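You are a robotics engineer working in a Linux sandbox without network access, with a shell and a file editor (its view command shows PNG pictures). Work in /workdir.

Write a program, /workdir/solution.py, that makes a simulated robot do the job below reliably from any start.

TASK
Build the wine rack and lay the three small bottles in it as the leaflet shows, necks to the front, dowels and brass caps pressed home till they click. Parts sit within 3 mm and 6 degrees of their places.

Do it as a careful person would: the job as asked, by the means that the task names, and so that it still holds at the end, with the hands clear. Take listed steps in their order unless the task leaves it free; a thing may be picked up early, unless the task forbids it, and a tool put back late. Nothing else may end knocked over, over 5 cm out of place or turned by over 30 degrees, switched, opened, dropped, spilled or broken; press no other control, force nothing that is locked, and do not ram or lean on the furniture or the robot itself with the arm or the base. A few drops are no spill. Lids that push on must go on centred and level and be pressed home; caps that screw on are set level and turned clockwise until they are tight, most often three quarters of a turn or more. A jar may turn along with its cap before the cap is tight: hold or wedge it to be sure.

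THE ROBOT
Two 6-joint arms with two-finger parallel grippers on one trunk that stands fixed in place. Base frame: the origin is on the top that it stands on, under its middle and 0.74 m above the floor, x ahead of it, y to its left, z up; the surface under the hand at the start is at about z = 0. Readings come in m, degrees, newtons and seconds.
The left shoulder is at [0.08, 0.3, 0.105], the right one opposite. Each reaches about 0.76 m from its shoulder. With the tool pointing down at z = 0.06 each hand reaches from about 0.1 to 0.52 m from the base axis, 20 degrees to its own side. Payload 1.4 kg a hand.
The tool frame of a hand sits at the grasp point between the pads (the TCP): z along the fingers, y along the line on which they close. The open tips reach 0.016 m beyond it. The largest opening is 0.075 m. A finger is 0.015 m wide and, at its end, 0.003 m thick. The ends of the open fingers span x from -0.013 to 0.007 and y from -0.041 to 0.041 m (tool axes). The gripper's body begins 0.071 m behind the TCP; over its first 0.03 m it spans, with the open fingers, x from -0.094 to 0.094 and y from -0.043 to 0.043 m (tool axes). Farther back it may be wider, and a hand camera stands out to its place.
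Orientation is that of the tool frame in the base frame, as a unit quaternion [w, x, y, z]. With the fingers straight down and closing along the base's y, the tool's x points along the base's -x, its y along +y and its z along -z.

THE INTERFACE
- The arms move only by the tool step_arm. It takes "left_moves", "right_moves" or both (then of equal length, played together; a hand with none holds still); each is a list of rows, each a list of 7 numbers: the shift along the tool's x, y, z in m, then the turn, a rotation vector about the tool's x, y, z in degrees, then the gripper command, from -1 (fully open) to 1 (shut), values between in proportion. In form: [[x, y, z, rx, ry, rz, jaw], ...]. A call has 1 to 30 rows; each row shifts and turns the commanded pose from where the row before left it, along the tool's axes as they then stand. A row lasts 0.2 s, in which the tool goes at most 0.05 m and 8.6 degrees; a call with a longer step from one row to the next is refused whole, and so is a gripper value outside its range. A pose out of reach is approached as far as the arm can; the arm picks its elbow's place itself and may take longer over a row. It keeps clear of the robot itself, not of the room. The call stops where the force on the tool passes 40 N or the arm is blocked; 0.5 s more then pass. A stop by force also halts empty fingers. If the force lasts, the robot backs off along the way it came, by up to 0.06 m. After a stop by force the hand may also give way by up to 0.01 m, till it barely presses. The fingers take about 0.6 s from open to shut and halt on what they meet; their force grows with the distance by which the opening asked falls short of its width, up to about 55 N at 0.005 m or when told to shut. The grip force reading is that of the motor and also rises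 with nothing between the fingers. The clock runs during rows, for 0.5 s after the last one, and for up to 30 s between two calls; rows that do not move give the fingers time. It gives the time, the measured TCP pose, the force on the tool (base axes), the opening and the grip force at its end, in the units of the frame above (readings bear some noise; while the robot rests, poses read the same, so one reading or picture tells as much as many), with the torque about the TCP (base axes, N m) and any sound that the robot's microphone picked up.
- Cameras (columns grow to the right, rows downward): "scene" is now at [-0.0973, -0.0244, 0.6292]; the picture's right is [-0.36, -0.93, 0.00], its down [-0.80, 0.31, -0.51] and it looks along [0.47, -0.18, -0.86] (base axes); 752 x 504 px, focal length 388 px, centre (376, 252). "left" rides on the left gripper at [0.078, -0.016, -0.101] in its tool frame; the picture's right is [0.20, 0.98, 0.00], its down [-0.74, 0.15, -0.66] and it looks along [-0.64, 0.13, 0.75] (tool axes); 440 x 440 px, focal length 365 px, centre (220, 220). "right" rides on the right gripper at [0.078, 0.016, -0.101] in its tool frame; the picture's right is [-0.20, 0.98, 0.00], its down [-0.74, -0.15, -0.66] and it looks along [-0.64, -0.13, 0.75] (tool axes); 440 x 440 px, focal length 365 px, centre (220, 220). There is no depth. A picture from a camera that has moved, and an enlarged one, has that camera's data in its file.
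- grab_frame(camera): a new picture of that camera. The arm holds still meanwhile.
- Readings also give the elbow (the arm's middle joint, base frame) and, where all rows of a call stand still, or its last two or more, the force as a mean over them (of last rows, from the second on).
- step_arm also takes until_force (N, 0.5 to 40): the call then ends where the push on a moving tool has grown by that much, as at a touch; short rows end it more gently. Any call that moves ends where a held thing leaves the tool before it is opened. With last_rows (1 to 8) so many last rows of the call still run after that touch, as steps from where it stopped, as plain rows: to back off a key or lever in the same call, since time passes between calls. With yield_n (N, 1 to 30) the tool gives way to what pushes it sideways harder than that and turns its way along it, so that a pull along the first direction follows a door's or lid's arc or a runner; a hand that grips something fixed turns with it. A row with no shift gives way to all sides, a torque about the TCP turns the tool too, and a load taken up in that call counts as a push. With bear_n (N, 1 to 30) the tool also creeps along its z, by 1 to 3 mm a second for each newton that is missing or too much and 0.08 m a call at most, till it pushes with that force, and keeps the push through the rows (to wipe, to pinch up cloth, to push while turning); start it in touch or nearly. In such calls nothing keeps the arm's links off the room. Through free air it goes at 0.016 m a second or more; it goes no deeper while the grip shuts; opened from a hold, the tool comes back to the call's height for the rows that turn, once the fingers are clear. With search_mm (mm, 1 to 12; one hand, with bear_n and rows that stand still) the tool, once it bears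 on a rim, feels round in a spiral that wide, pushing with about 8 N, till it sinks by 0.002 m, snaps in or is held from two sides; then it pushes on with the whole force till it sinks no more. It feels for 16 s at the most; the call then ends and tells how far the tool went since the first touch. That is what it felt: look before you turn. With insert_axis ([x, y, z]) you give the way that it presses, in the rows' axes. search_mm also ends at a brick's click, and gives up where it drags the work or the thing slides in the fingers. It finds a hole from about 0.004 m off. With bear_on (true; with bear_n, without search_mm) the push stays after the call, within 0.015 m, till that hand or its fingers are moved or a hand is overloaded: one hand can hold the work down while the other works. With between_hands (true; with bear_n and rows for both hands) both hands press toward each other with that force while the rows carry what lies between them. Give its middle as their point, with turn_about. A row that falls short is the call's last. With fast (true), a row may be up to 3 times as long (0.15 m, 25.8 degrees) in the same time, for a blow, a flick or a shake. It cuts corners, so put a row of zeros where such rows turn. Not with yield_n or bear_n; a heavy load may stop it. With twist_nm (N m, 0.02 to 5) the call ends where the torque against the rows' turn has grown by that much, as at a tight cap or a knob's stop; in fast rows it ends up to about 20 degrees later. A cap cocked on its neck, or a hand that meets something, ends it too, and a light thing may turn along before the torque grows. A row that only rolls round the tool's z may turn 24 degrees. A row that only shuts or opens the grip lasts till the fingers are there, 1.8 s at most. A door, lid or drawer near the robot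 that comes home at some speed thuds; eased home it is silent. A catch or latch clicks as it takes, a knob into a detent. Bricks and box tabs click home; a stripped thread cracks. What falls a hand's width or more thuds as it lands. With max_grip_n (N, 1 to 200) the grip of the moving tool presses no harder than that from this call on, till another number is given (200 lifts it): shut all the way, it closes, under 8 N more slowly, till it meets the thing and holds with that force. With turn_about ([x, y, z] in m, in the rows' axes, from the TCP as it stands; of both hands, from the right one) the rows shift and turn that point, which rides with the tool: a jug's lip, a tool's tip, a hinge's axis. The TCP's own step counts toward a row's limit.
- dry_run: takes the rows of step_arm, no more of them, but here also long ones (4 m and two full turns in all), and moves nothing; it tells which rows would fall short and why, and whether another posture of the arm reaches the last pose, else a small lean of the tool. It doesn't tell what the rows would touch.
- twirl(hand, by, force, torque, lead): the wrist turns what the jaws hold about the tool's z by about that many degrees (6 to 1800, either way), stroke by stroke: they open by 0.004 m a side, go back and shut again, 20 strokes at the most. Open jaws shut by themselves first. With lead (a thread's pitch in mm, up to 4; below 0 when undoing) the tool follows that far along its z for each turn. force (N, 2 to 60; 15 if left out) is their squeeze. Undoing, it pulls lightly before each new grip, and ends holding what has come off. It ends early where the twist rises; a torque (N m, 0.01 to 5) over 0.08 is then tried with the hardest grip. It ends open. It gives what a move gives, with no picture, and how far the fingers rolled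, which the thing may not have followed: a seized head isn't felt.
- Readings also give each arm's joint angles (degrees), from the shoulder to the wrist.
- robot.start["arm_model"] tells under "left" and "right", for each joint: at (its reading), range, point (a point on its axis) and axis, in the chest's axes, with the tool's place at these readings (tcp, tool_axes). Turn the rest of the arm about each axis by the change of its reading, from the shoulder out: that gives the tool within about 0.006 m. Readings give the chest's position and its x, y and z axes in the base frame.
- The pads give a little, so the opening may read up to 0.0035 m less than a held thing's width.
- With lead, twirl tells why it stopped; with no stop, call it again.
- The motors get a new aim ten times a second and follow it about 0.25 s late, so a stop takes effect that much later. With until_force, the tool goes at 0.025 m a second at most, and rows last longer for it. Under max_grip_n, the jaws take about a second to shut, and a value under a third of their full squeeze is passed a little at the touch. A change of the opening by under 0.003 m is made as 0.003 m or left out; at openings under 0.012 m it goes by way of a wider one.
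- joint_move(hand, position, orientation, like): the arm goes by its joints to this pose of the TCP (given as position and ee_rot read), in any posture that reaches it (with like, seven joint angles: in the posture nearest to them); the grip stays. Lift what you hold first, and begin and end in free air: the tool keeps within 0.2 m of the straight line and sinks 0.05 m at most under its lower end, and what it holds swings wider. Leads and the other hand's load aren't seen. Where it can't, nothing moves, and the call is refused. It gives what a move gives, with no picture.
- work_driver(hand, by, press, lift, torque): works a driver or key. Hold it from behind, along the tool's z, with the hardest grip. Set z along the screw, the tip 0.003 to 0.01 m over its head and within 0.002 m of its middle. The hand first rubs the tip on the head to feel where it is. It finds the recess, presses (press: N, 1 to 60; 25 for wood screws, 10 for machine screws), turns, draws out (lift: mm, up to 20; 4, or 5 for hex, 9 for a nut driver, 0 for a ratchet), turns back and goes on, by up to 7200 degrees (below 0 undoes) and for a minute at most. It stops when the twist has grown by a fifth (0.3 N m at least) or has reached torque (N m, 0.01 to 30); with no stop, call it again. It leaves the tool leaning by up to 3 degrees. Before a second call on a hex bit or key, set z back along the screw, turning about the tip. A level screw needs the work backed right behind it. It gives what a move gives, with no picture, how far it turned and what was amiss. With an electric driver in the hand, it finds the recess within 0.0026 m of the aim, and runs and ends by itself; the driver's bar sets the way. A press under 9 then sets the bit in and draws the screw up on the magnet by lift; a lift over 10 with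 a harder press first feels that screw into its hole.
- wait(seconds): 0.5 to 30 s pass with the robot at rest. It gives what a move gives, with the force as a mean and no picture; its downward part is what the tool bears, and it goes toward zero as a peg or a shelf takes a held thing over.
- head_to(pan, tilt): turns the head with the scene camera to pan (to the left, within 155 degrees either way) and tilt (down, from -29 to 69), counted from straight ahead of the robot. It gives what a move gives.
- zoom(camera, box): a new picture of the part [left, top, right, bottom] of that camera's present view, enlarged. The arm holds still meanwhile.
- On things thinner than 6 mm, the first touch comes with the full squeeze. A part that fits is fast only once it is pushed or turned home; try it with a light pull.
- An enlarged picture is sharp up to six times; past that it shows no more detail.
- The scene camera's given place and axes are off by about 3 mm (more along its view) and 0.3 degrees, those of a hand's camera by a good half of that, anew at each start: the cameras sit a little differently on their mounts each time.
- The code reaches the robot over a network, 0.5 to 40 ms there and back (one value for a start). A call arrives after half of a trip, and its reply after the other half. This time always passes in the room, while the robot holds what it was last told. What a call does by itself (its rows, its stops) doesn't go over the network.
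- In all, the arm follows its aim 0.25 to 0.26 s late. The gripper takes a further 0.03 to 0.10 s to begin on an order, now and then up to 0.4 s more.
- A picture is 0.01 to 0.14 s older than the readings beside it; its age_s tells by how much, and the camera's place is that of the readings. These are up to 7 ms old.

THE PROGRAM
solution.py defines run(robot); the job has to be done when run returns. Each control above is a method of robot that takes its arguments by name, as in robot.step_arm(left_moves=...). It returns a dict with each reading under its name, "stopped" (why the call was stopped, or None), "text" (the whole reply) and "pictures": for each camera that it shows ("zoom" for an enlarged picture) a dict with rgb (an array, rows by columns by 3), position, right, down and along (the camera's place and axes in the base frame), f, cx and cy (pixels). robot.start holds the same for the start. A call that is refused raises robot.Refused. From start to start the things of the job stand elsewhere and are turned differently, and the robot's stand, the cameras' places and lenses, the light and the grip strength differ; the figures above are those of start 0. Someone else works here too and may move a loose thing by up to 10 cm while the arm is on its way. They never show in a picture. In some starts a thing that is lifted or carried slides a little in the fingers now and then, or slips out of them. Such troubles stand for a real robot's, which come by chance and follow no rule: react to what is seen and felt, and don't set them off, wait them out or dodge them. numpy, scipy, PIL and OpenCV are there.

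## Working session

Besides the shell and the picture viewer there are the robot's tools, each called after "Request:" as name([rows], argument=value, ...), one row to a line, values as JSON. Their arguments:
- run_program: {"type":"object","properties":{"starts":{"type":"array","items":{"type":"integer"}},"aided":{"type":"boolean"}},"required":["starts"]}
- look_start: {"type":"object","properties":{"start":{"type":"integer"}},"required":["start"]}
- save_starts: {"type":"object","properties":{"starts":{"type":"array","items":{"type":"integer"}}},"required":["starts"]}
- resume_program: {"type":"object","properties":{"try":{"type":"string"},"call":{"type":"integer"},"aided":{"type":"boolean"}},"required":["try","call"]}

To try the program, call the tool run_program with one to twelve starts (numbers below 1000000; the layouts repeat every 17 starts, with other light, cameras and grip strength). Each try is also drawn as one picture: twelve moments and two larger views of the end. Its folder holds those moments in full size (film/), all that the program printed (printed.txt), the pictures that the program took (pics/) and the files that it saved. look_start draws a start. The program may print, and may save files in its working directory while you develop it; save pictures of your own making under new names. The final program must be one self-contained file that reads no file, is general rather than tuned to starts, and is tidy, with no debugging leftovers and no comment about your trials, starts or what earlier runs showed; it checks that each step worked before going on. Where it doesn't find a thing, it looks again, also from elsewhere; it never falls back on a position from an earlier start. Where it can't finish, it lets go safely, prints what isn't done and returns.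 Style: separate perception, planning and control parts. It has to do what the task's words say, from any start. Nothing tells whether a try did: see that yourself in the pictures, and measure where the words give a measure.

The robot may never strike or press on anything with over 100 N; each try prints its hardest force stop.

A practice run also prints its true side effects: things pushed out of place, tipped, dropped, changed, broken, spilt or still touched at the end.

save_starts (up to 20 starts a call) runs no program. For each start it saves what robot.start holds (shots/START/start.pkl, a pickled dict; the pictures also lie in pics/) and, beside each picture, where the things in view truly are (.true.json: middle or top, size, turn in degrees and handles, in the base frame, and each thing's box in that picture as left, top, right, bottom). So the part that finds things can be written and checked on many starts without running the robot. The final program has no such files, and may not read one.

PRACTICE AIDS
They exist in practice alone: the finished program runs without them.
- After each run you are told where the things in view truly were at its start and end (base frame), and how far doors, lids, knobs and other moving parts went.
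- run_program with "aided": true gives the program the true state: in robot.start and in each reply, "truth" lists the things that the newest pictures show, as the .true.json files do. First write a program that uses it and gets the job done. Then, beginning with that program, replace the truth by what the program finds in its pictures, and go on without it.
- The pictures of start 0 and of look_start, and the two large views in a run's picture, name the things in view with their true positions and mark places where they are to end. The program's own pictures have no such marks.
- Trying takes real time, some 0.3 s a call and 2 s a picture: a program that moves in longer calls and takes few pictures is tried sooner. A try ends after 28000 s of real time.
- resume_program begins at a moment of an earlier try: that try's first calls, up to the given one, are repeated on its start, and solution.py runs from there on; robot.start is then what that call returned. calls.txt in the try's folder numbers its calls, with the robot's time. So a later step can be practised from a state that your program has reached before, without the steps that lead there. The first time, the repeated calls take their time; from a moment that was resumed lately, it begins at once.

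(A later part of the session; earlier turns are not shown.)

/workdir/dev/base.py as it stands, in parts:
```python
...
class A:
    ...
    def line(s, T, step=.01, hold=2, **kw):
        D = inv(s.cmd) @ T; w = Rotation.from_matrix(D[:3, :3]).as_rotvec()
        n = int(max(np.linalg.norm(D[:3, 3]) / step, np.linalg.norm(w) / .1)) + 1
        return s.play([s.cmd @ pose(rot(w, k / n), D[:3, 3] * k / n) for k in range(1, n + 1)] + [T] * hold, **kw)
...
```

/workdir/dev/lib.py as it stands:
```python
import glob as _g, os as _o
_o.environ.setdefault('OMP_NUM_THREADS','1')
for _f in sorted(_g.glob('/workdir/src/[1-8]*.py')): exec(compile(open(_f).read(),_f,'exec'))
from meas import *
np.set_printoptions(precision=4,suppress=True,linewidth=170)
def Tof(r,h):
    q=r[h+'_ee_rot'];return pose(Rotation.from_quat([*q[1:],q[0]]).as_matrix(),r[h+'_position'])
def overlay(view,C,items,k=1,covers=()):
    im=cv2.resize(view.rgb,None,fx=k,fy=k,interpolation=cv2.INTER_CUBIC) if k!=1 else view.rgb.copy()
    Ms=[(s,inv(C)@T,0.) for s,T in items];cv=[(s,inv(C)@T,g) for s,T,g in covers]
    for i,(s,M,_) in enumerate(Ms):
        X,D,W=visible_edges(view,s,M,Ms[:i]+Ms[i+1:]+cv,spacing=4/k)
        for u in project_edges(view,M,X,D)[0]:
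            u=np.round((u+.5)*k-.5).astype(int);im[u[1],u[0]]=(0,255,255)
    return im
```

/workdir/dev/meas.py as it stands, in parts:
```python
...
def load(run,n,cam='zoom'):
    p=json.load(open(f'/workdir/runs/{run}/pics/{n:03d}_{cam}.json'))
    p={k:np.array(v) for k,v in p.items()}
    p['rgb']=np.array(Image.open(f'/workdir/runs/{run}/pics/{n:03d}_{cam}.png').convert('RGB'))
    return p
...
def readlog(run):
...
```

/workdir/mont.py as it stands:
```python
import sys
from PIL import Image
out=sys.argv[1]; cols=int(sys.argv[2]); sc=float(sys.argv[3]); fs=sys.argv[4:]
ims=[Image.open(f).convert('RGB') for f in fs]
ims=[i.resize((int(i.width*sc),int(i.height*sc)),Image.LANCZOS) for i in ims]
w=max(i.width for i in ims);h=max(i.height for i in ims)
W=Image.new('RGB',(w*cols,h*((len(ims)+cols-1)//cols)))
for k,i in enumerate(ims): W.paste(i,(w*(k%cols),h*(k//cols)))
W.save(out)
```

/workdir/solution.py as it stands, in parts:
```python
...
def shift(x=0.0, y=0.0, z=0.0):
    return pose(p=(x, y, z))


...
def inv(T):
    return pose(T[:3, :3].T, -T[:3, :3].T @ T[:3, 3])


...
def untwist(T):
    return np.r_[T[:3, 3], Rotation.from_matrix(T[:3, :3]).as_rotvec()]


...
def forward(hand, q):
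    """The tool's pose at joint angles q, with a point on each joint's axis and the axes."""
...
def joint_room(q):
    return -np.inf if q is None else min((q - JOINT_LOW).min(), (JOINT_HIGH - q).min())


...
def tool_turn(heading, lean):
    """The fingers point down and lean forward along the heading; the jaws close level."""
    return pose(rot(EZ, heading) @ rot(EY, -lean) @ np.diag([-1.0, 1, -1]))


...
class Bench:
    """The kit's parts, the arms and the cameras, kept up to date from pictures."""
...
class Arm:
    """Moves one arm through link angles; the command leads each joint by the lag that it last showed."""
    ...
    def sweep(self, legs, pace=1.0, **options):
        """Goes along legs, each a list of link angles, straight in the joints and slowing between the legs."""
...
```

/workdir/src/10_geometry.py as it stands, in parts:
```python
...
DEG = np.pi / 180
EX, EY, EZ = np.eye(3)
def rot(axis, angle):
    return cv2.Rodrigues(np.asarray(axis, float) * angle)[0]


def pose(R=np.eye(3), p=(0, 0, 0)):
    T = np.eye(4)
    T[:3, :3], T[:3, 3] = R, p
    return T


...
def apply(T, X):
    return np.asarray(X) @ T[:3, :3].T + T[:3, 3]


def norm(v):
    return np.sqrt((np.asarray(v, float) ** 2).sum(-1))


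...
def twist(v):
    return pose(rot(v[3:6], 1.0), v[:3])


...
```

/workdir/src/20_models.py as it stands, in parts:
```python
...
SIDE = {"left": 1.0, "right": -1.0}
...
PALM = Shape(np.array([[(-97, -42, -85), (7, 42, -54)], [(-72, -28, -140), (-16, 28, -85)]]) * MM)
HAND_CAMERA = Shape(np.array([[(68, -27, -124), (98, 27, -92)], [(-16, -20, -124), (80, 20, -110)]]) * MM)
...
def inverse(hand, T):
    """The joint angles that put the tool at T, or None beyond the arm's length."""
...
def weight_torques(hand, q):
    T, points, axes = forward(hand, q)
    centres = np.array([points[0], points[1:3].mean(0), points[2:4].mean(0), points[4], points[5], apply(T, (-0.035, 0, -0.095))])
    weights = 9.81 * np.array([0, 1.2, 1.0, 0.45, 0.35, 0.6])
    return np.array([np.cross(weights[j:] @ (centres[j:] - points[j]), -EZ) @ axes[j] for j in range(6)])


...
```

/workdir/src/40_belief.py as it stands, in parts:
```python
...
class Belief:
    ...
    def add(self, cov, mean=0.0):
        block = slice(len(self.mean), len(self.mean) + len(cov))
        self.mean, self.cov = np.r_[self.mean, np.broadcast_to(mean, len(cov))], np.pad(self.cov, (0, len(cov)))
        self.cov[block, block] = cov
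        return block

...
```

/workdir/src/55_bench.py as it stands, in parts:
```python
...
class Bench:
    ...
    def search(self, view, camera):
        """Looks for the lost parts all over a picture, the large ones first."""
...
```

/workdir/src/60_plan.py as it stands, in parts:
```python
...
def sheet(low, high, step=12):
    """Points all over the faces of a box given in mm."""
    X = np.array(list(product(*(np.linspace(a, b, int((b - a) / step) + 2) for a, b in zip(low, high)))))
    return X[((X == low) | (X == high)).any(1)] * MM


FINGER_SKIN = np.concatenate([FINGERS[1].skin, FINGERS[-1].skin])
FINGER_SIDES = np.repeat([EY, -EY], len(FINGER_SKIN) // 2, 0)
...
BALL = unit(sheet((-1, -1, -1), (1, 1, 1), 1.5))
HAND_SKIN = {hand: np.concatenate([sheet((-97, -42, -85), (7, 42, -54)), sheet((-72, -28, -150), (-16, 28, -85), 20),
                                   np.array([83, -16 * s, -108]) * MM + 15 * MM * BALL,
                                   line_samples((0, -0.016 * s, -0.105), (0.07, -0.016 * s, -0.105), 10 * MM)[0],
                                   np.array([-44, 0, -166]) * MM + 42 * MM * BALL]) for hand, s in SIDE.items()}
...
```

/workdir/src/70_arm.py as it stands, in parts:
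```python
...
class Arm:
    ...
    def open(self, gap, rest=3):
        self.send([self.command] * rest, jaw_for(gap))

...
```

```bash
cd /workdir/dev; cat > rl.py <<'EOF'
from lib import *
import sys
def load_log(run):
    f=open(glob.glob(f'/workdir/runs/{run}*')[0]+'/log.pkl','rb');out=[]
    while True:
        try: out.append(pickle.load(f))
        except Exception: return out
def commands(L):
    C={};out=[]
    for n,name,kw,r in L:
        if name=='joint_move':
            q=kw['orientation'];C[kw['hand']]=pose(Rotation.from_quat([*q[1:],q[0]]).as_matrix(),kw['position']);h=kw['hand'];rows=[]
        elif name=='step_arm':
            h='left' if 'left_moves' in kw else 'right';rows=kw[h+'_moves']
            for row in rows: C[h]=C[h]@twist(np.r_[row[:3],np.array(row[3:6])*DEG])
        else: continue
        out.append((n,name,h,len(rows),inverse(h,C[h]),inverse(h,Tof(r,h)),r))
    return out
if __name__=='__main__':
    np.set_printoptions(precision=2,suppress=True,linewidth=200,sign=' ',floatmode='fixed')
    a,b=map(int,sys.argv[2:4]);last={}
    for n,name,h,k,c,q,r in commands(load_log(sys.argv[1])):
        if a<=n<=b and h in last: print(n,name[0],h[0],k,'dc',(c-last[h][0])/DEG,'dq',(q-last[h][1])/DEG,'lag',(c-q)/DEG,'z %.1f'%(r[h+'_position'][2]*1e3),'Fz',r[h+'_force'][2])
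        last[h]=c,q
EOF
python rl.py 013_start6 49 69;  python rl.py 013_start6 133 138
```

```text
49 s l 5 dc [-0.14  0.77  6.42 -6.78 -0.50 -0.04] dq [-0.21  0.62  4.47 -5.55 -0.47 -0.03] lag [-0.45  1.21  1.02 -0.89 -0.70 -0.56] z 69.3 Fz 4.2
52 s l 3 dc [ 1.41 -2.22  1.91 -1.76 -0.03  0.00] dq [ 0.49  0.06  1.71 -1.56 -0.01  0.07] lag [ 0.47 -1.07  1.22 -1.09 -0.72 -0.64] z 61.4 Fz 2.4
53 s l 9 dc [ 0.01  3.12  0.79 -1.17 -0.00 -0.00] dq [ 0.05  0.30  0.74 -0.57 -0.09 -0.04] lag [ 0.43  1.75  1.28 -1.69 -0.63 -0.60] z 56.1 Fz 7.3
54 s l 2 dc [-0.00 -2.85 -3.30  3.78 -0.00 -0.01] dq [-0.04 -0.14 -0.71  1.13 -0.01 -0.08] lag [ 0.47 -0.96 -1.31  0.95 -0.62 -0.53] z 59.9 Fz -5.0
55 s l 2 dc [ 0.00 -0.36  0.00 -2.58  0.00  0.00] dq [ 0.02 -0.03 -0.10 -0.73  0.14 -0.02] lag [ 0.45 -1.28 -1.22 -0.90 -0.75 -0.51] z 61.0 Fz -4.4
56 s l 2 dc [ 0.00  0.00  0.00  0.00  0.00  0.00] dq [ 0.00  0.04 -0.11  0.06  0.00  0.00] lag [ 0.45 -1.32 -1.11 -0.96 -0.75 -0.51] z 61.2 Fz -4.5
57 s l 2 dc [ 0.00 -0.00  0.00  1.95  0.00  0.00] dq [ 0.02  0.01 -0.11  0.34 -0.10 -0.00] lag [ 0.43 -1.33 -1.00  0.65 -0.66 -0.51] z 61.5 Fz -4.2
58 s l 9 dc [ 0.01  3.35  3.09 -3.03  0.00  0.00] dq [ 0.06  0.66  0.18 -0.23 -0.02  0.06] lag [ 0.37  1.36  1.92 -2.15 -0.64 -0.57] z 56.3 Fz 9.6
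59 s l 3 dc [ 0.00 -2.45 -3.95  4.24 -0.00 -0.01] dq [-0.04 -0.15 -0.69  1.11 -0.02 -0.14] lag [ 0.41 -0.94 -1.34  0.98 -0.62 -0.44] z 60.1 Fz -3.9
60 s l 3 dc [-0.00 -0.81 -0.35  0.28  0.00  1.71] dq [ 0.02 -0.07 -0.94  0.86  0.04  0.60] lag [ 0.39 -1.68 -0.75  0.40 -0.66  0.68] z 64.7 Fz -3.6
63 s l 2 dc [ 0.00 -0.34  4.01 -4.21  0.00 -1.68] dq [ 0.02 -0.44  2.32 -2.67 -0.07 -0.35] lag [ 0.37 -1.58  0.93 -1.15 -0.59 -0.66] z 57.8 Fz 0.7
64 s l 2 dc [ 0.00  0.00  0.00 -0.36  0.00 -0.00] dq [-0.01 -0.03  0.25 -0.85  0.04  0.02] lag [ 0.38 -1.55  0.68 -0.65 -0.63 -0.68] z 57.3 Fz 1.7
65 s l 2 dc [ 0.00  0.00 -0.00  1.80  0.00  0.00] dq [ 0.08  0.12 -0.27  0.68  0.03  0.04] lag [ 0.30 -1.67  0.95  0.47 -0.66 -0.72] z 57.4 Fz -0.2
66 s l 2 dc [ 0.00  0.00 -0.00  0.00  1.54  0.00] dq [-0.04 -0.07  0.12 -0.06  0.24 -0.08] lag [ 0.34 -1.60  0.82  0.53  0.63 -0.64] z 57.3 Fz 0.7
67 s l 2 dc [ 0.00 -0.00  0.00 -1.73  0.00 -0.00] dq [ 0.01 -0.01  0.12 -0.53 -0.07 -0.04] lag [ 0.33 -1.59  0.71 -0.67  0.70 -0.60] z 57.1 Fz 0.4
68 s l 2 dc [ 0.00  0.00  0.00  1.76  0.00  0.00] dq [ 0.01 -0.03  0.05  0.02  0.11 -0.00] lag [ 0.32 -1.56  0.65  1.07  0.59 -0.59] z 57.0 Fz -0.7
69 s l 9 dc [ 0.01  2.83  1.19 -3.23  0.00  0.00] dq [ 0.05  0.21  0.71 -0.76  0.31 -0.10] lag [ 0.28  1.06  1.14 -1.40  0.29 -0.50] z 52.6 Fz 5.4
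133 j l 0 dc [ 0.00  0.00 -0.00  0.00  0.00  0.00] dq [-0.00 -0.03 -0.03  0.06 -0.00 -0.00] lag [ 0.03 -1.35 -1.06  0.57 -0.18  0.07] z 87.7 Fz -3.9
134 s l 14 dc [-56.55 -44.86  41.07   4.88   1.81   5.02] dq [-56.45 -45.78  39.14   6.34   0.95   4.33] lag [-0.07 -0.43  0.87 -0.89  0.67  0.76] z 95.3 Fz 4.3
136 s l 6 dc [  1.63   3.25   9.72 -10.69   0.29   0.02] dq [ 0.08  0.02  1.56 -1.58  0.02  0.07] lag [  1.49   2.81   9.03 -10.00   0.94   0.71] z 88.4 Fz 3.2
137 s l 6 dc [ 0.55  0.00  2.83 -3.17  0.29  0.03] dq [ 0.44 -0.64  0.07  0.37  0.26  0.14] lag [  1.60   3.45  11.79 -13.54   0.97   0.59] z 89.6 Fz 2.8
138 s l 2 dc [-1.45 -3.43 -9.01 10.32 -0.96 -0.63] dq [-1.18 -0.60 -8.16  5.79 -0.19 -0.22] lag [ 1.33  0.63 10.94 -9.02  0.20  0.18] z 128.7 Fz -3.5
```

```bash
cd /workdir; cat > dev/x4.py <<'EOF'
import pickle
def run(robot):
    b = Bench(); arm = Arm(robot, 'right', b.linkages['right'])
    arm.sweep([[np.array([20, -10, 90, 65, 90, 0]) * DEG]])
    C = forward('right', arm.command)[0]; out = []; rng = np.random.default_rng(0); shown = 0
    while len(out) < 420:
        r, lean, spin, az = rng.uniform(.07, .27), rng.uniform(-50, 50), rng.uniform(-110, 110), rng.uniform(-10, 90)
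        if len(out) % 2: spin *= .3
        at = lambda z: shift(.06 + r * np.cos(az * DEG), -.3 + r * np.sin(az * DEG), z) @ tool_turn((az + spin) * DEG, lean * DEG)
        Ts = [at(z) for z in np.arange(.12, .005, -.01)]
        if min(joint_room(inverse('right', T)) for T in Ts[3:]) < 2 * DEG: continue
        Ts = [T for T in Ts if joint_room(inverse('right', T)) > 2 * DEG]
        rows = [[*v[:3], *(v[3:] / DEG), -1] for v in (untwist(inv(A) @ B) for A, B in zip([C] + Ts, Ts))]
        try: rep = robot.dry_run(right_moves=rows)
        except robot.Refused as e: continue
        out.append((Ts, {k: v for k, v in rep.items() if k != 'pictures'}))
    pickle.dump(out, open('data.pkl', 'wb'))
EOF
cat src/[1-7]*.py dev/x4.py > solution.py
```

```text
(no output)
```

Request:
run_program(starts=[6], aided=true)

```text
start 6: the program ran to its end; ended at 20 s after 422 calls; force stops 0; side effects: none; picture: runs/014_start6/film.png
truly, at the start (base frame, m): limestone plinth middle [0.199, -0.111, 0.008], turned 10.0 degrees; rack post middle [0.263, 0.218, 0.051], turned -90.0 degrees; rack post middle [0.257, 0.163, 0.051], turned -67.0 degrees; rack post middle [0.263, 0.094, 0.051], turned -90.0 degrees; rack post middle [0.263, 0.032, 0.051], turned -90.0 degrees; two bottle back rail middle [0.313, 0.125, 0.019], turned -90.0 degrees; two bottle neck rail middle [0.361, 0.125, 0.025], turned -90.0 degrees; one bottle back rail middle [0.409, 0.125, 0.019], turned -90.0 degrees; one bottle neck rail middle [0.457, 0.125, 0.025], turned -90.0 degrees; small merlot bottle middle [0.375, -0.425, 0.043], turned -90.0 degrees; small rose bottle middle [0.375, -0.505, 0.043], turned -90.0 degrees; small chardonnay bottle middle [0.375,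 -0.345, 0.043], turned -90.0 degrees; beech dowel middle [0.212, 0.218, 0.035], turned -90.0 degrees; brass post cap middle [0.223, -0.332, 0.02], turned -90.0 degrees; beech dowel middle [0.212, 0.156, 0.035], turned -90.0 degrees; beech dowel middle [0.212, 0.094, 0.035], turned -90.0 degrees
truly, at the end (base frame, m): limestone plinth middle [0.199, -0.111, 0.008], turned 10.0 degrees; rack post middle [0.263, 0.218, 0.051], turned -90.0 degrees; rack post middle [0.257, 0.163, 0.051], turned -67.0 degrees; rack post middle [0.263, 0.094, 0.051], turned -90.0 degrees; rack post middle [0.263, 0.032, 0.051], turned -90.0 degrees; two bottle back rail middle [0.313, 0.125, 0.019], turned -90.0 degrees; two bottle neck rail middle [0.361, 0.125, 0.025], turned -90.0 degrees; one bottle back rail middle [0.409, 0.125, 0.019], turned -90.0 degrees; one bottle neck rail middle [0.457, 0.125, 0.025], turned -90.0 degrees; small merlot bottle middle [0.375, -0.425, 0.043], turned -90.0 degrees; small rose bottle middle [0.375, -0.505, 0.043], turned -90.0 degrees; small chardonnay bottle middle [0.375, -0.345, 0.043], turned -90.0 degrees; beech dowel middle [0.212, 0.218, 0.035], turned -90.0 degrees; brass post cap middle [0.223, -0.332, 0.02], turned -90.0 degrees; beech dowel middle [0.212, 0.156, 0.035], turned -90.0 degrees; brass post cap middle [0.223, -0.394, 0.02], turned -90.0 degrees
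```

```bash
cd /workdir; python -c "
import pickle,re,collections
D=pickle.load(open('runs/014_start6/data.pkl','rb'))
for Ts,r in D[:5]: print(len(Ts),r['text'][:600]);print()
print(list(D[0][1]))
print(collections.Counter(re.sub(r'[-\d.]+','N',r['text'])[:230] for Ts,r in D).most_common(6))"
```

```text
12 every row is in reach

12 right hand would fall short: row 9, 10, 11, 12 (row 9: the arm would meet the robot's body; short by 0.005 m and 0.0 degrees; no clear posture reaches the last pose from here; it does with the tool turned by [-14.0, 5.0, 0.0] degrees about the base axes)

12 every row is in reach

12 every row is in reach

12 every row is in reach

['stopped', 'text', 'every row is in reach', 'truth']
[('every row is in reach', 201), ("right hand would fall short: row N, N, N, N, N, N, N, N, N, N, N, N (row N: the arm would meet the robot's body; short by N m and N degrees; no clear posture reaches the last pose from here)", 30), ("right hand would fall short: row N, N, N, N, N, N, N, N, N, N, N, N (row N: the arm would meet the robot's body; short by N m and N degrees; no clear posture reaches the last pose from here; it does with the tool turned by [N, N, ", 16), ("right hand would fall short: row N, N, N, N, N, N, N, N, N, N, N (row N: the arm would meet the robot's body; short by N m and N degrees; no clear posture reaches the last pose from here)", 15), ("right hand would fall short: row N, N, N, N, N, N (row N: the arm would meet the robot's body; short by N m and N degrees; no clear posture reaches the last pose from here; it does with the tool turned by [N, N, N] degrees about t", 14), ("right hand would fall short: row N, N, N, N, N, N, N, N, N (row N: the arm would meet the robot's body; short by N m and N degrees; no clear posture reaches the last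 pose from here; it does with the tool turned by [N, N, N] degree", 13)]
```

```bash
cd /workdir/dev; cat > s1.py <<'EOF'
from lib import *
import re
from scipy.optimize import minimize
D=pickle.load(open('../runs/014_start6/data.pkl','rb'));S=[];bd=[]
for Ts,r in D:
    m=re.search(r'short: row ([\d, ]+) \(row \d+: ([^;]*)',r['text']);bad=[int(a)-1 for a in m[1].split(',')] if m else []
    if m and 'body' not in m[2]: continue
    for i,T in enumerate(Ts):
        if bad and i>bad[0]: break
        S.append((T,i in bad,i))
print(len(S),sum(s[1] for s in S))
SH={'palm':PALM,'cam':HAND_CAMERA}
X=HAND_SKIN['right'];F=FINGER_SKIN+FINGER_SIDES*.0375
n0=len(sheet((-97, -42, -85), (7, 42, -54)));n1=n0+len(sheet((-72, -28, -150), (-16, 28, -85), 20));n2=n1+len(BALL)
rows=[]
for T,bad,i in S:
    q=inverse('right',T);P=apply(T,np.r_[X,F]);_,pts,ax=forward('right',q)
    sh,el=pts[1],pts[2];k=np.clip((P-sh)@(el-sh)/norm(el-sh)**2,0,1);d1=norm(P-sh-k[:,None]*(el-sh))
    d2=norm(P-np.c_[np.full(len(P),.06),np.full(len(P),-.3),np.clip(P[:,2],0,.1)])
    cam=apply(T,(.083,.016,-.108));loc=rot(EZ,-q[0])@(cam-(.06,-.3,0))
    rows.append((bad,i,d1.min(),d1.argmin(),d2.min(),d2.argmin(),*loc,*q))
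R=np.array(rows);np.save('/tmp/R.npy',R)
import matplotlib;matplotlib.use('Agg');import matplotlib.pyplot as plt
f,a=plt.subplots(1,3,figsize=(16,5.5))
for m,c in((R[:,0]==0,'g'),((R[:,0]==1)&(R[:,1]==0),'orange'),((R[:,0]==1)&(R[:,1]>0),'r')):
    a[0].plot(R[m,2],R[m,4],'.',c=c,ms=3);a[1].plot(np.hypot(R[m,6],R[m,7]),R[m,8],'.',c=c,ms=3);a[2].plot(R[m,2],R[m,3],'.',c=c,ms=3)
print(n0,n1,n2,len(X));plt.tight_layout();plt.savefig('../pics/r.png')
EOF
python s1.py
```

```text
3279 217Traceback (most recent call last):
  File "/workdir/dev/s1.py", line 23, in <module>
    import matplotlib;matplotlib.use('Agg');import matplotlib.pyplot as plt
    ^^^^^^^^^^^^^^^^^
ModuleNotFoundError: No module named 'matplotlib'
```

```bash
cd /workdir/dev; cat > plot.py <<'EOF'
import numpy as np, cv2
def scatter(sets,size=520):
    A=np.concatenate([np.c_[x,y] for x,y,c in sets]);lo,hi=A.min(0),A.max(0);im=np.full((size,size,3),255,np.uint8)
    f=lambda p:(int(40+(p[0]-lo[0])/(hi[0]-lo[0])*(size-50)),int(size-25-(p[1]-lo[1])/(hi[1]-lo[1])*(size-35)))
    for k in np.linspace(0,1,6):
        p=lo+k*(hi-lo);u=f(p);cv2.line(im,(u[0],0),(u[0],size),(225,)*3);cv2.line(im,(0,u[1]),(size,u[1]),(225,)*3)
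        cv2.putText(im,'%.3g'%p[0],(u[0]-25,size-8),0,.4,0);cv2.putText(im,'%.3g'%p[1],(0,u[1]+8),0,.4,0)
    for x,y,c in sets:
        for p in zip(x,y): cv2.circle(im,f(p),2,c,-1)
    return im
EOF
python - <<'EOF'
from plot import *
R=np.load('/tmp/R.npy');ms=((R[:,0]==0,(0,170,0)),((R[:,0]==1)&(R[:,1]==0),(0,160,255)),((R[:,0]==1)&(R[:,1]>0),(0,0,255)))
cv2.imwrite('../pics/r.png',np.hstack([scatter([(R[m,2],R[m,4],c) for m,c in ms]),scatter([(np.hypot(R[m,6],R[m,7]),R[m,8],c) for m,c in ms]),scatter([(R[m,2],R[m,3],c) for m,c in ms])]))
EOF
```

```text
(no output)
```

View /workdir/pics/r.png

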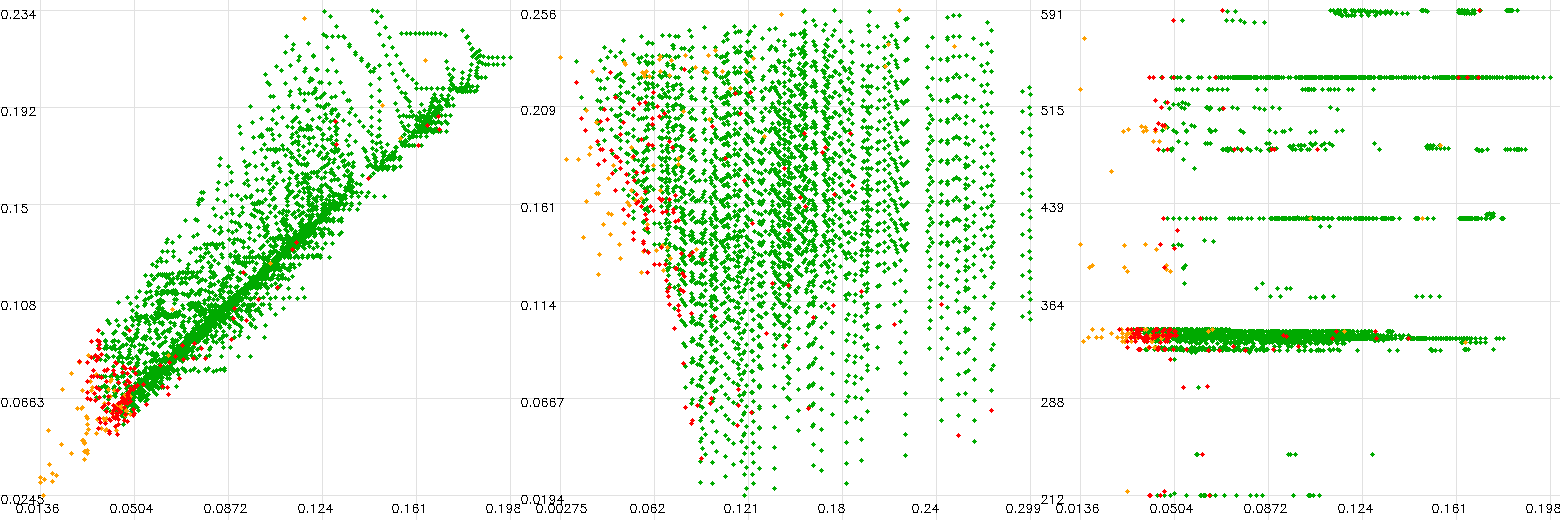

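```bash
cd /workdir/dev; sed -i '/^import matplotlib/,$d' s1.py; cat >> s1.py <<'EOF'
np.set_printoptions(precision=0,suppress=True)
for (T,bad,i),r in zip(S,R):
    if bad and r[2]>.054:
        P=apply(T,np.r_[X,F]);print(i,'d %.0f'%(r[2]*1e3),'tcp',T[:3,3]*1e3,'q',r[9:]/DEG,'pole %.0f'%(norm(P[:,:2]).min()*1e3),'low %.0f'%(P[:,2].min()*1e3))
print(sorted(int(norm(apply(T,X)[:,:2]).min()*1e3) for T,bad,i in S if not bad)[:60:3])
EOF
python s1.py
```

```text
3279 217
8 d 74 tcp [166. -93.  40.] q [ 60. -36. 155.  19.  83.  -8.] pole 124 low 24
0 d 104 tcp [  82. -135.  120.] q [109.  -1. 116.  86. 107. -37.] pole 34 low 103
4 d 130 tcp [ 62. -54.  80.] q [ 88.   4. 111.  64.  90.   9.] pole 10 low 64
4 d 61 tcp [ 103. -174.   70.] q [111.  -5. 135.  74. 111. -39.] pole 77 low 54
6 d 90 tcp [ 179. -172.   60.] q [ 92.  -1. 140.  64. 125. -53.] pole 78 low 37
11 d 78 tcp [ 175. -173.   10.] q [ 56. -36. 157.  35. 106.  31.] pole 176 low -7
9 d 114 tcp [ 95. -70.  30.] q [ 83.  -5. 130.  46.  85. -32.] pole 23 low 13
0 d 155 tcp [ 71. -61. 120.] q [103.  -9. 116.  73.  98. -90.] pole 13 low 104
0 d 64 tcp [  93. -183.   90.] q [ 99.   5. 123.  84. 102. -19.] pole 36 low 74
11 d 112 tcp [ 87. -65.  10.] q [ 84.  -6. 137.  35.  94.  16.] pole 43 low -7
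8 d 170 tcp [ 87. -48.  40.] q [ 90.  -9. 133.  42. 111.  53.] pole 31 low 23
0 d 148 tcp [105. -70. 120.] q [104.  11. 106.  84. 115. -47.] pole 2 low 104
0 d 66 tcp [  79. -167.   90.] q [ 98.  10. 118.  86.  99. -14.] pole 13 low 74
9 d 77 tcp [ 200. -230.   30.] q [ 63. -16. 147.  57. 109. -67.] pole 167 low 13
7 d 129 tcp [106. -52.  50.] q [ 84.  16. 106.  67.  93. -16.] pole 31 low 34
10 d 94 tcp [181. -85.  20.] q [ 59. -26. 155.  13.  87.  -4.] pole 137 low 4
11 d 89 tcp [ 124. -153.   10.] q [ 50. -22. 149.  53.  60. -90.] pole 137 low -7
10 d 68 tcp [ 206. -168.   20.] q [ 48. -37. 157.  27. 101.  16.] pole 195 low 4
8 d 165 tcp [ 75. -49.  40.] q [ 90.  -5. 128.  49. 109.  67.] pole 29 low 23
7 d 89 tcp [ 198. -164.   50.] q [ 63. -44. 155.  36. 120.  38.] pole 181 low 34
5 d 69 tcp [  65. -147.   70.] q [ 57. -22. 139.  68.  76.  69.] pole 107 low 53
0 d 117 tcp [ 77. -44. 100.] q [ 92.  21.  90.  85.  95. -16.] pole 3 low 83
0 d 164 tcp [ 61. -49. 120.] q [101.   6. 102.  78.  96. -48.] pole 3 low 104
9 d 162 tcp [131. -62.  30.] q [ 94.  -2. 134.  49. 135.  90.] pole 41 low 15
9 d 106 tcp [ 147. -134.   30.] q [103.  -3. 144.  52. 122. -65.] pole 75 low 14
9 d 61 tcp [ 142. -173.   30.] q [ 28. -44. 157.  51.  51. -65.] pole 168 low 14
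7 d 93 tcp [ 70. -88.  50.] q [ 87.  -5. 126.  55.  90.   2.] pole 14 low 34
7 d 64 tcp [ 164. -179.   50.] q [ 82. -47. 155.  52. 134.  63.] pole 167 low 35
7 d 99 tcp [102. -43.  50.] q [ 77. -34. 157.  10.  82.  -7.] pole 44 low 35
11 d 64 tcp [ 229. -240.   10.] q [ 25. -37. 158.  31. 101.  19.] pole 238 low -7
8 d 74 tcp [ 149. -175.   40.] q [ 84. -18. 143.  61. 103. -66.] pole 108 low 23
6 d 67 tcp [ 114. -164.   60.] q [ 35. -16. 139.  67.  74.  57.] pole 140 low 43
5 d 70 tcp [  71. -191.   70.] q [ 69. -16. 134.  73.  86.  21.] pole 118 low 53
7 d 142 tcp [ 88. -37.  50.] q [ 87. -11. 133.  36. 102.  26.] pole 33 low 33
5 d 55 tcp [  62. -186.   70.] q [ 94. -49. 145.  65. 101.  29.] pole 104 low 53
11 d 170 tcp [ 97. -54.  10.] q [ 92.   1. 131.  49. 121.  91.] pole 36 low -7
9 d 64 tcp [  64. -148.   30.] q [112. -56. 161.  46. 121.  42.] pole 92 low 14
[22, 22, 22, 29, 29, 34, 34, 35, 35, 35, 35, 35, 35, 40, 40, 40, 44, 44, 44, 44]
```

```bash
cd /workdir/dev; sed -i '/^np.set_printoptions/,$d' s1.py; cat >> s1.py <<'EOF'
np.set_printoptions(precision=0,suppress=True)
W=[]
for (T,bad,i),r in zip(S,R):
    _,pts,ax=forward('right',r[9:]);sh,el=pts[1],pts[2];P=pts[3:];k=np.clip((P-sh)@(el-sh)/norm(el-sh)**2,0,1);d=norm(P-sh-k[:,None]*(el-sh))
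    pole=norm(apply(T,np.r_[X,F])[:,:2]).min();W.append((bad,r[2],*d,pole,r[11]/DEG))
W=np.array(W);W[:,1:6]*=1e3
m=(W[:,1]>54)&(W[:,5]>48)
print(W[m&(W[:,0]==1)][:,1:])
for lim in (150,152,154): print(lim,(m&(W[:,0]==0)&(W[:,6]>lim)).sum(),(m&(W[:,0]==0)).sum())
print(np.percentile(W[m&(W[:,0]==0)][:,2:5],[0,1,3,10],axis=0))
EOF
python s1.py
```

```text
3279 217
[[ 74. 156. 163. 172. 124. 155.]
 [ 61. 215. 179. 164.  77. 135.]
 [ 90. 204. 174. 163.  78. 140.]
 [ 78. 151. 136. 136. 176. 157.]
 [ 77. 184. 155. 142. 167. 147.]
 [ 94. 159. 175. 186. 137. 155.]
 [ 89. 178. 150. 141. 137. 149.]
 [ 68. 150. 145. 150. 195. 157.]
 [ 89. 158. 144. 144. 181. 155.]
 [ 69. 207. 173. 158. 107. 139.]
 [106. 192. 171. 164.  75. 144.]
 [ 61. 150. 115. 109. 168. 157.]
 [ 64. 158. 124. 117. 167. 155.]
 [ 64. 147. 137. 139. 238. 158.]
 [ 74. 195. 165. 151. 108. 143.]
 [ 67. 206. 173. 158. 140. 139.]
 [ 70. 218. 184. 168. 118. 134.]
 [ 55. 189. 152. 135. 104. 145.]
 [ 64. 138. 106. 102.  92. 161.]]
150 144 2696
152 107 2696
154 75 2696
[[122. 101.  99.]
 [144. 138. 136.]
 [162. 154. 149.]
 [191. 176. 168.]]
```

```bash
cd /workdir/dev; sed -i '/^np.set_printoptions/,$d' s1.py; cat >> s1.py <<'EOF'
np.set_printoptions(precision=0,suppress=True)
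keep=[(apply(T,np.r_[X,F]),bad,r) for (T,bad,i),r in zip(S,R) if r[2]>.054 and r[11]<152*DEG and norm(apply(T,np.r_[X,F])[:,:2]).min()>.048]
bad=np.array([k[1] for k in keep]);print(len(keep),bad.sum())
res=[]
for x in np.arange(-.02,.11,.02):
  for z in np.arange(-.02,.2,.02):
    d=np.array([np.hypot(P[:,0]-x,P[:,2]-z).min() for P,_,_ in keep]);res.append(((d[~bad]<d[bad].max()).sum(),x,z,d[bad].max()))
print(np.array(sorted(res)[:4])*[1,1e3,1e3,1e3])
for P,b,r in keep:
    if b: print(P[:,0].min()*1e3//1,P[P[:,0].argmin()]*1e3,P[:,0].argmin(),r[9:]/DEG)
EOF
python s1.py
```

```text
3279 217
2599 10
[[208.  40.  20.  55.]
 [211.  60.  40.  32.]
 [215.  80.  40.  21.]
 [231.  40.   0.  69.]]
-51.0 [ -51. -129.  196.] 355 [111.  -5. 135.  74. 111. -39.]
10.0 [  10. -114.  158.] 355 [ 92.  -1. 140.  64. 125. -53.]
81.0 [  82. -192.   49.] 432 [ 63. -16. 147.  57. 109. -67.]
42.0 [  43. -167.  104.] 432 [ 50. -22. 149.  53.  60. -90.]
2.0 [   3. -116.  199.] 337 [ 57. -22. 139.  68.  76.  69.]
-22.0 [ -22. -109.  150.] 352 [103.  -3. 144.  52. 122. -65.]
27.0 [  27. -181.   71.] 432 [ 84. -18. 143.  61. 103. -66.]
66.0 [  67. -135.  184.] 335 [ 35. -16. 139.  67.  74.  57.]
5.0 [   5. -225.  195.] 340 [ 69. -16. 134.  73.  86.  21.]
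-19.0 [ -19. -288.  136.] 340 [ 94. -49. 145.  65. 101.  29.]
```

```bash
cd /workdir/dev; cat > j4.py <<'EOF'
from rl import *
from plot import *
import sys
np.set_printoptions(precision=2,suppress=True,linewidth=200)
def data(run):
    L=load_log(run);C={};out=[]
    for n,name,kw,r in L:
        if name=='joint_move':
            q=kw['orientation'];C[kw['hand']]=pose(Rotation.from_quat([*q[1:],q[0]]).as_matrix(),kw['position'])
        elif name=='step_arm':
            h='left' if 'left_moves' in kw else 'right';rows=kw[h+'_moves'];cs=[inverse(h,C[h])]
            for row in rows: C[h]=C[h]@twist(np.r_[row[:3],np.array(row[3:6])*DEG]);cs.append(inverse(h,C[h]))
            q=inverse(h,Tof(r,h))
            if len(rows)>=4 and len(rows)<30 and r[h+'_position'][2]>.045 and all(c is not None for c in cs): out.append((h,np.array(cs),q,weight_torques(h,q)))
    return out
for run in sys.argv[1:]:
  D=data(run)
  for h in SIDE:
    for j in range(6):
        R=np.array([(np.sign(cs[-1,j]-cs[-4,j]),w[j],(cs[-1,j]-q[j])/DEG) for hh,cs,q,w in D if hh==h and abs(cs[-1,j]-cs[-4,j])>.4*DEG and abs(cs[-1,j]-cs[0,j])>3.5*DEG and abs(cs[-1,j]-q[j])<2.2*DEG])
        if len(R)<6: continue
        A=np.c_[np.ones(len(R)),R[:,0],R[:,0]*abs(R[:,1]),R[:,1]][:,:4 if j in(1,2,3) else 2];c=np.linalg.lstsq(A,R[:,2],rcond=None)[0]
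        print(run,h,j+1,len(R),c,'rms %.2f'%np.std(R[:,2]-A@c),'tau %.1f..%.1f'%(R[:,1].min(),R[:,1].max()))
EOF
python j4.py 013_start6
```

```text
013_start6 left 1 9 [0.37 0.8 ] rms 0.40 tau 0.0..0.0
013_start6 left 2 11 [-0.19  0.49  0.08  0.01] rms 0.20 tau 0.5..8.2
013_start6 left 3 19 [ 0.25  0.6   0.09 -0.06] rms 0.13 tau 4.8..5.2
013_start6 left 4 15 [-0.12  0.45  0.83 -0.06] rms 0.13 tau 0.4..0.7
013_start6 left 6 7 [0.03 0.72] rms 0.22 tau -0.0..0.0
013_start6 right 1 9 [0.1  0.46] rms 0.15 tau 0.0..0.0
013_start6 right 2 16 [-0.07  0.59  0.09 -0.02] rms 0.08 tau 2.6..10.9
013_start6 right 3 20 [-0.08  0.98 -0.01  0.  ] rms 0.35 tau 4.7..5.5
013_start6 right 4 17 [-0.03  0.85  0.33 -0.04] rms 0.24 tau 0.4..0.9
```

```bash
cd /workdir/dev; python - <<'EOF'
from rl import *
L=load_log('013_start6');seen=set()
for n,name,kw,r in L:
    for t in r.get('truth') or []:
        if 'dowel' in t['name'] and t['centre'][1]<0:
            k=(tuple(t['centre']),t['tilt'])
            if k not in seen: seen.add(k);print(n,t['centre'],t['tilt'],t.get('foot_top_z'))
L=readlog('010_start0')
EOF
cd ../runs/013_start6; python ../../mont.py ../../pics/m.png 4 1 v045.jpg v050.jpg v085.jpg v090.jpg v075.jpg v100.jpg v080.jpg v114.jpg
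```

```text
111 [0.095, -0.068, 0.073] 1 [0.049, 0.097]
113 [0.095, -0.068, 0.051] 1 [0.027, 0.075]
116 [0.095, -0.067, 0.046] 1 [0.021, 0.07]
117 [0.094, -0.068, 0.044] 1 [0.02, 0.069]
118 [0.094, -0.067, 0.039] 1 [0.015, 0.063]
119 [0.094, -0.066, 0.041] 0 [0.017, 0.065]
120 [0.094, -0.065, 0.043] 0 [0.018, 0.067]
121 [0.094, -0.068, 0.045] 1 [0.021, 0.069]
122 [0.094, -0.07, 0.045] 1 [0.021, 0.069]
123 [0.094, -0.067, 0.045] 0 [0.021, 0.069]
126 [0.095, -0.068, 0.037] 0 [0.013, 0.061]
127 [0.095, -0.068, 0.033] 1 [0.008, 0.057]
128 [0.095, -0.068, 0.028] 1 [0.004, 0.052]
```

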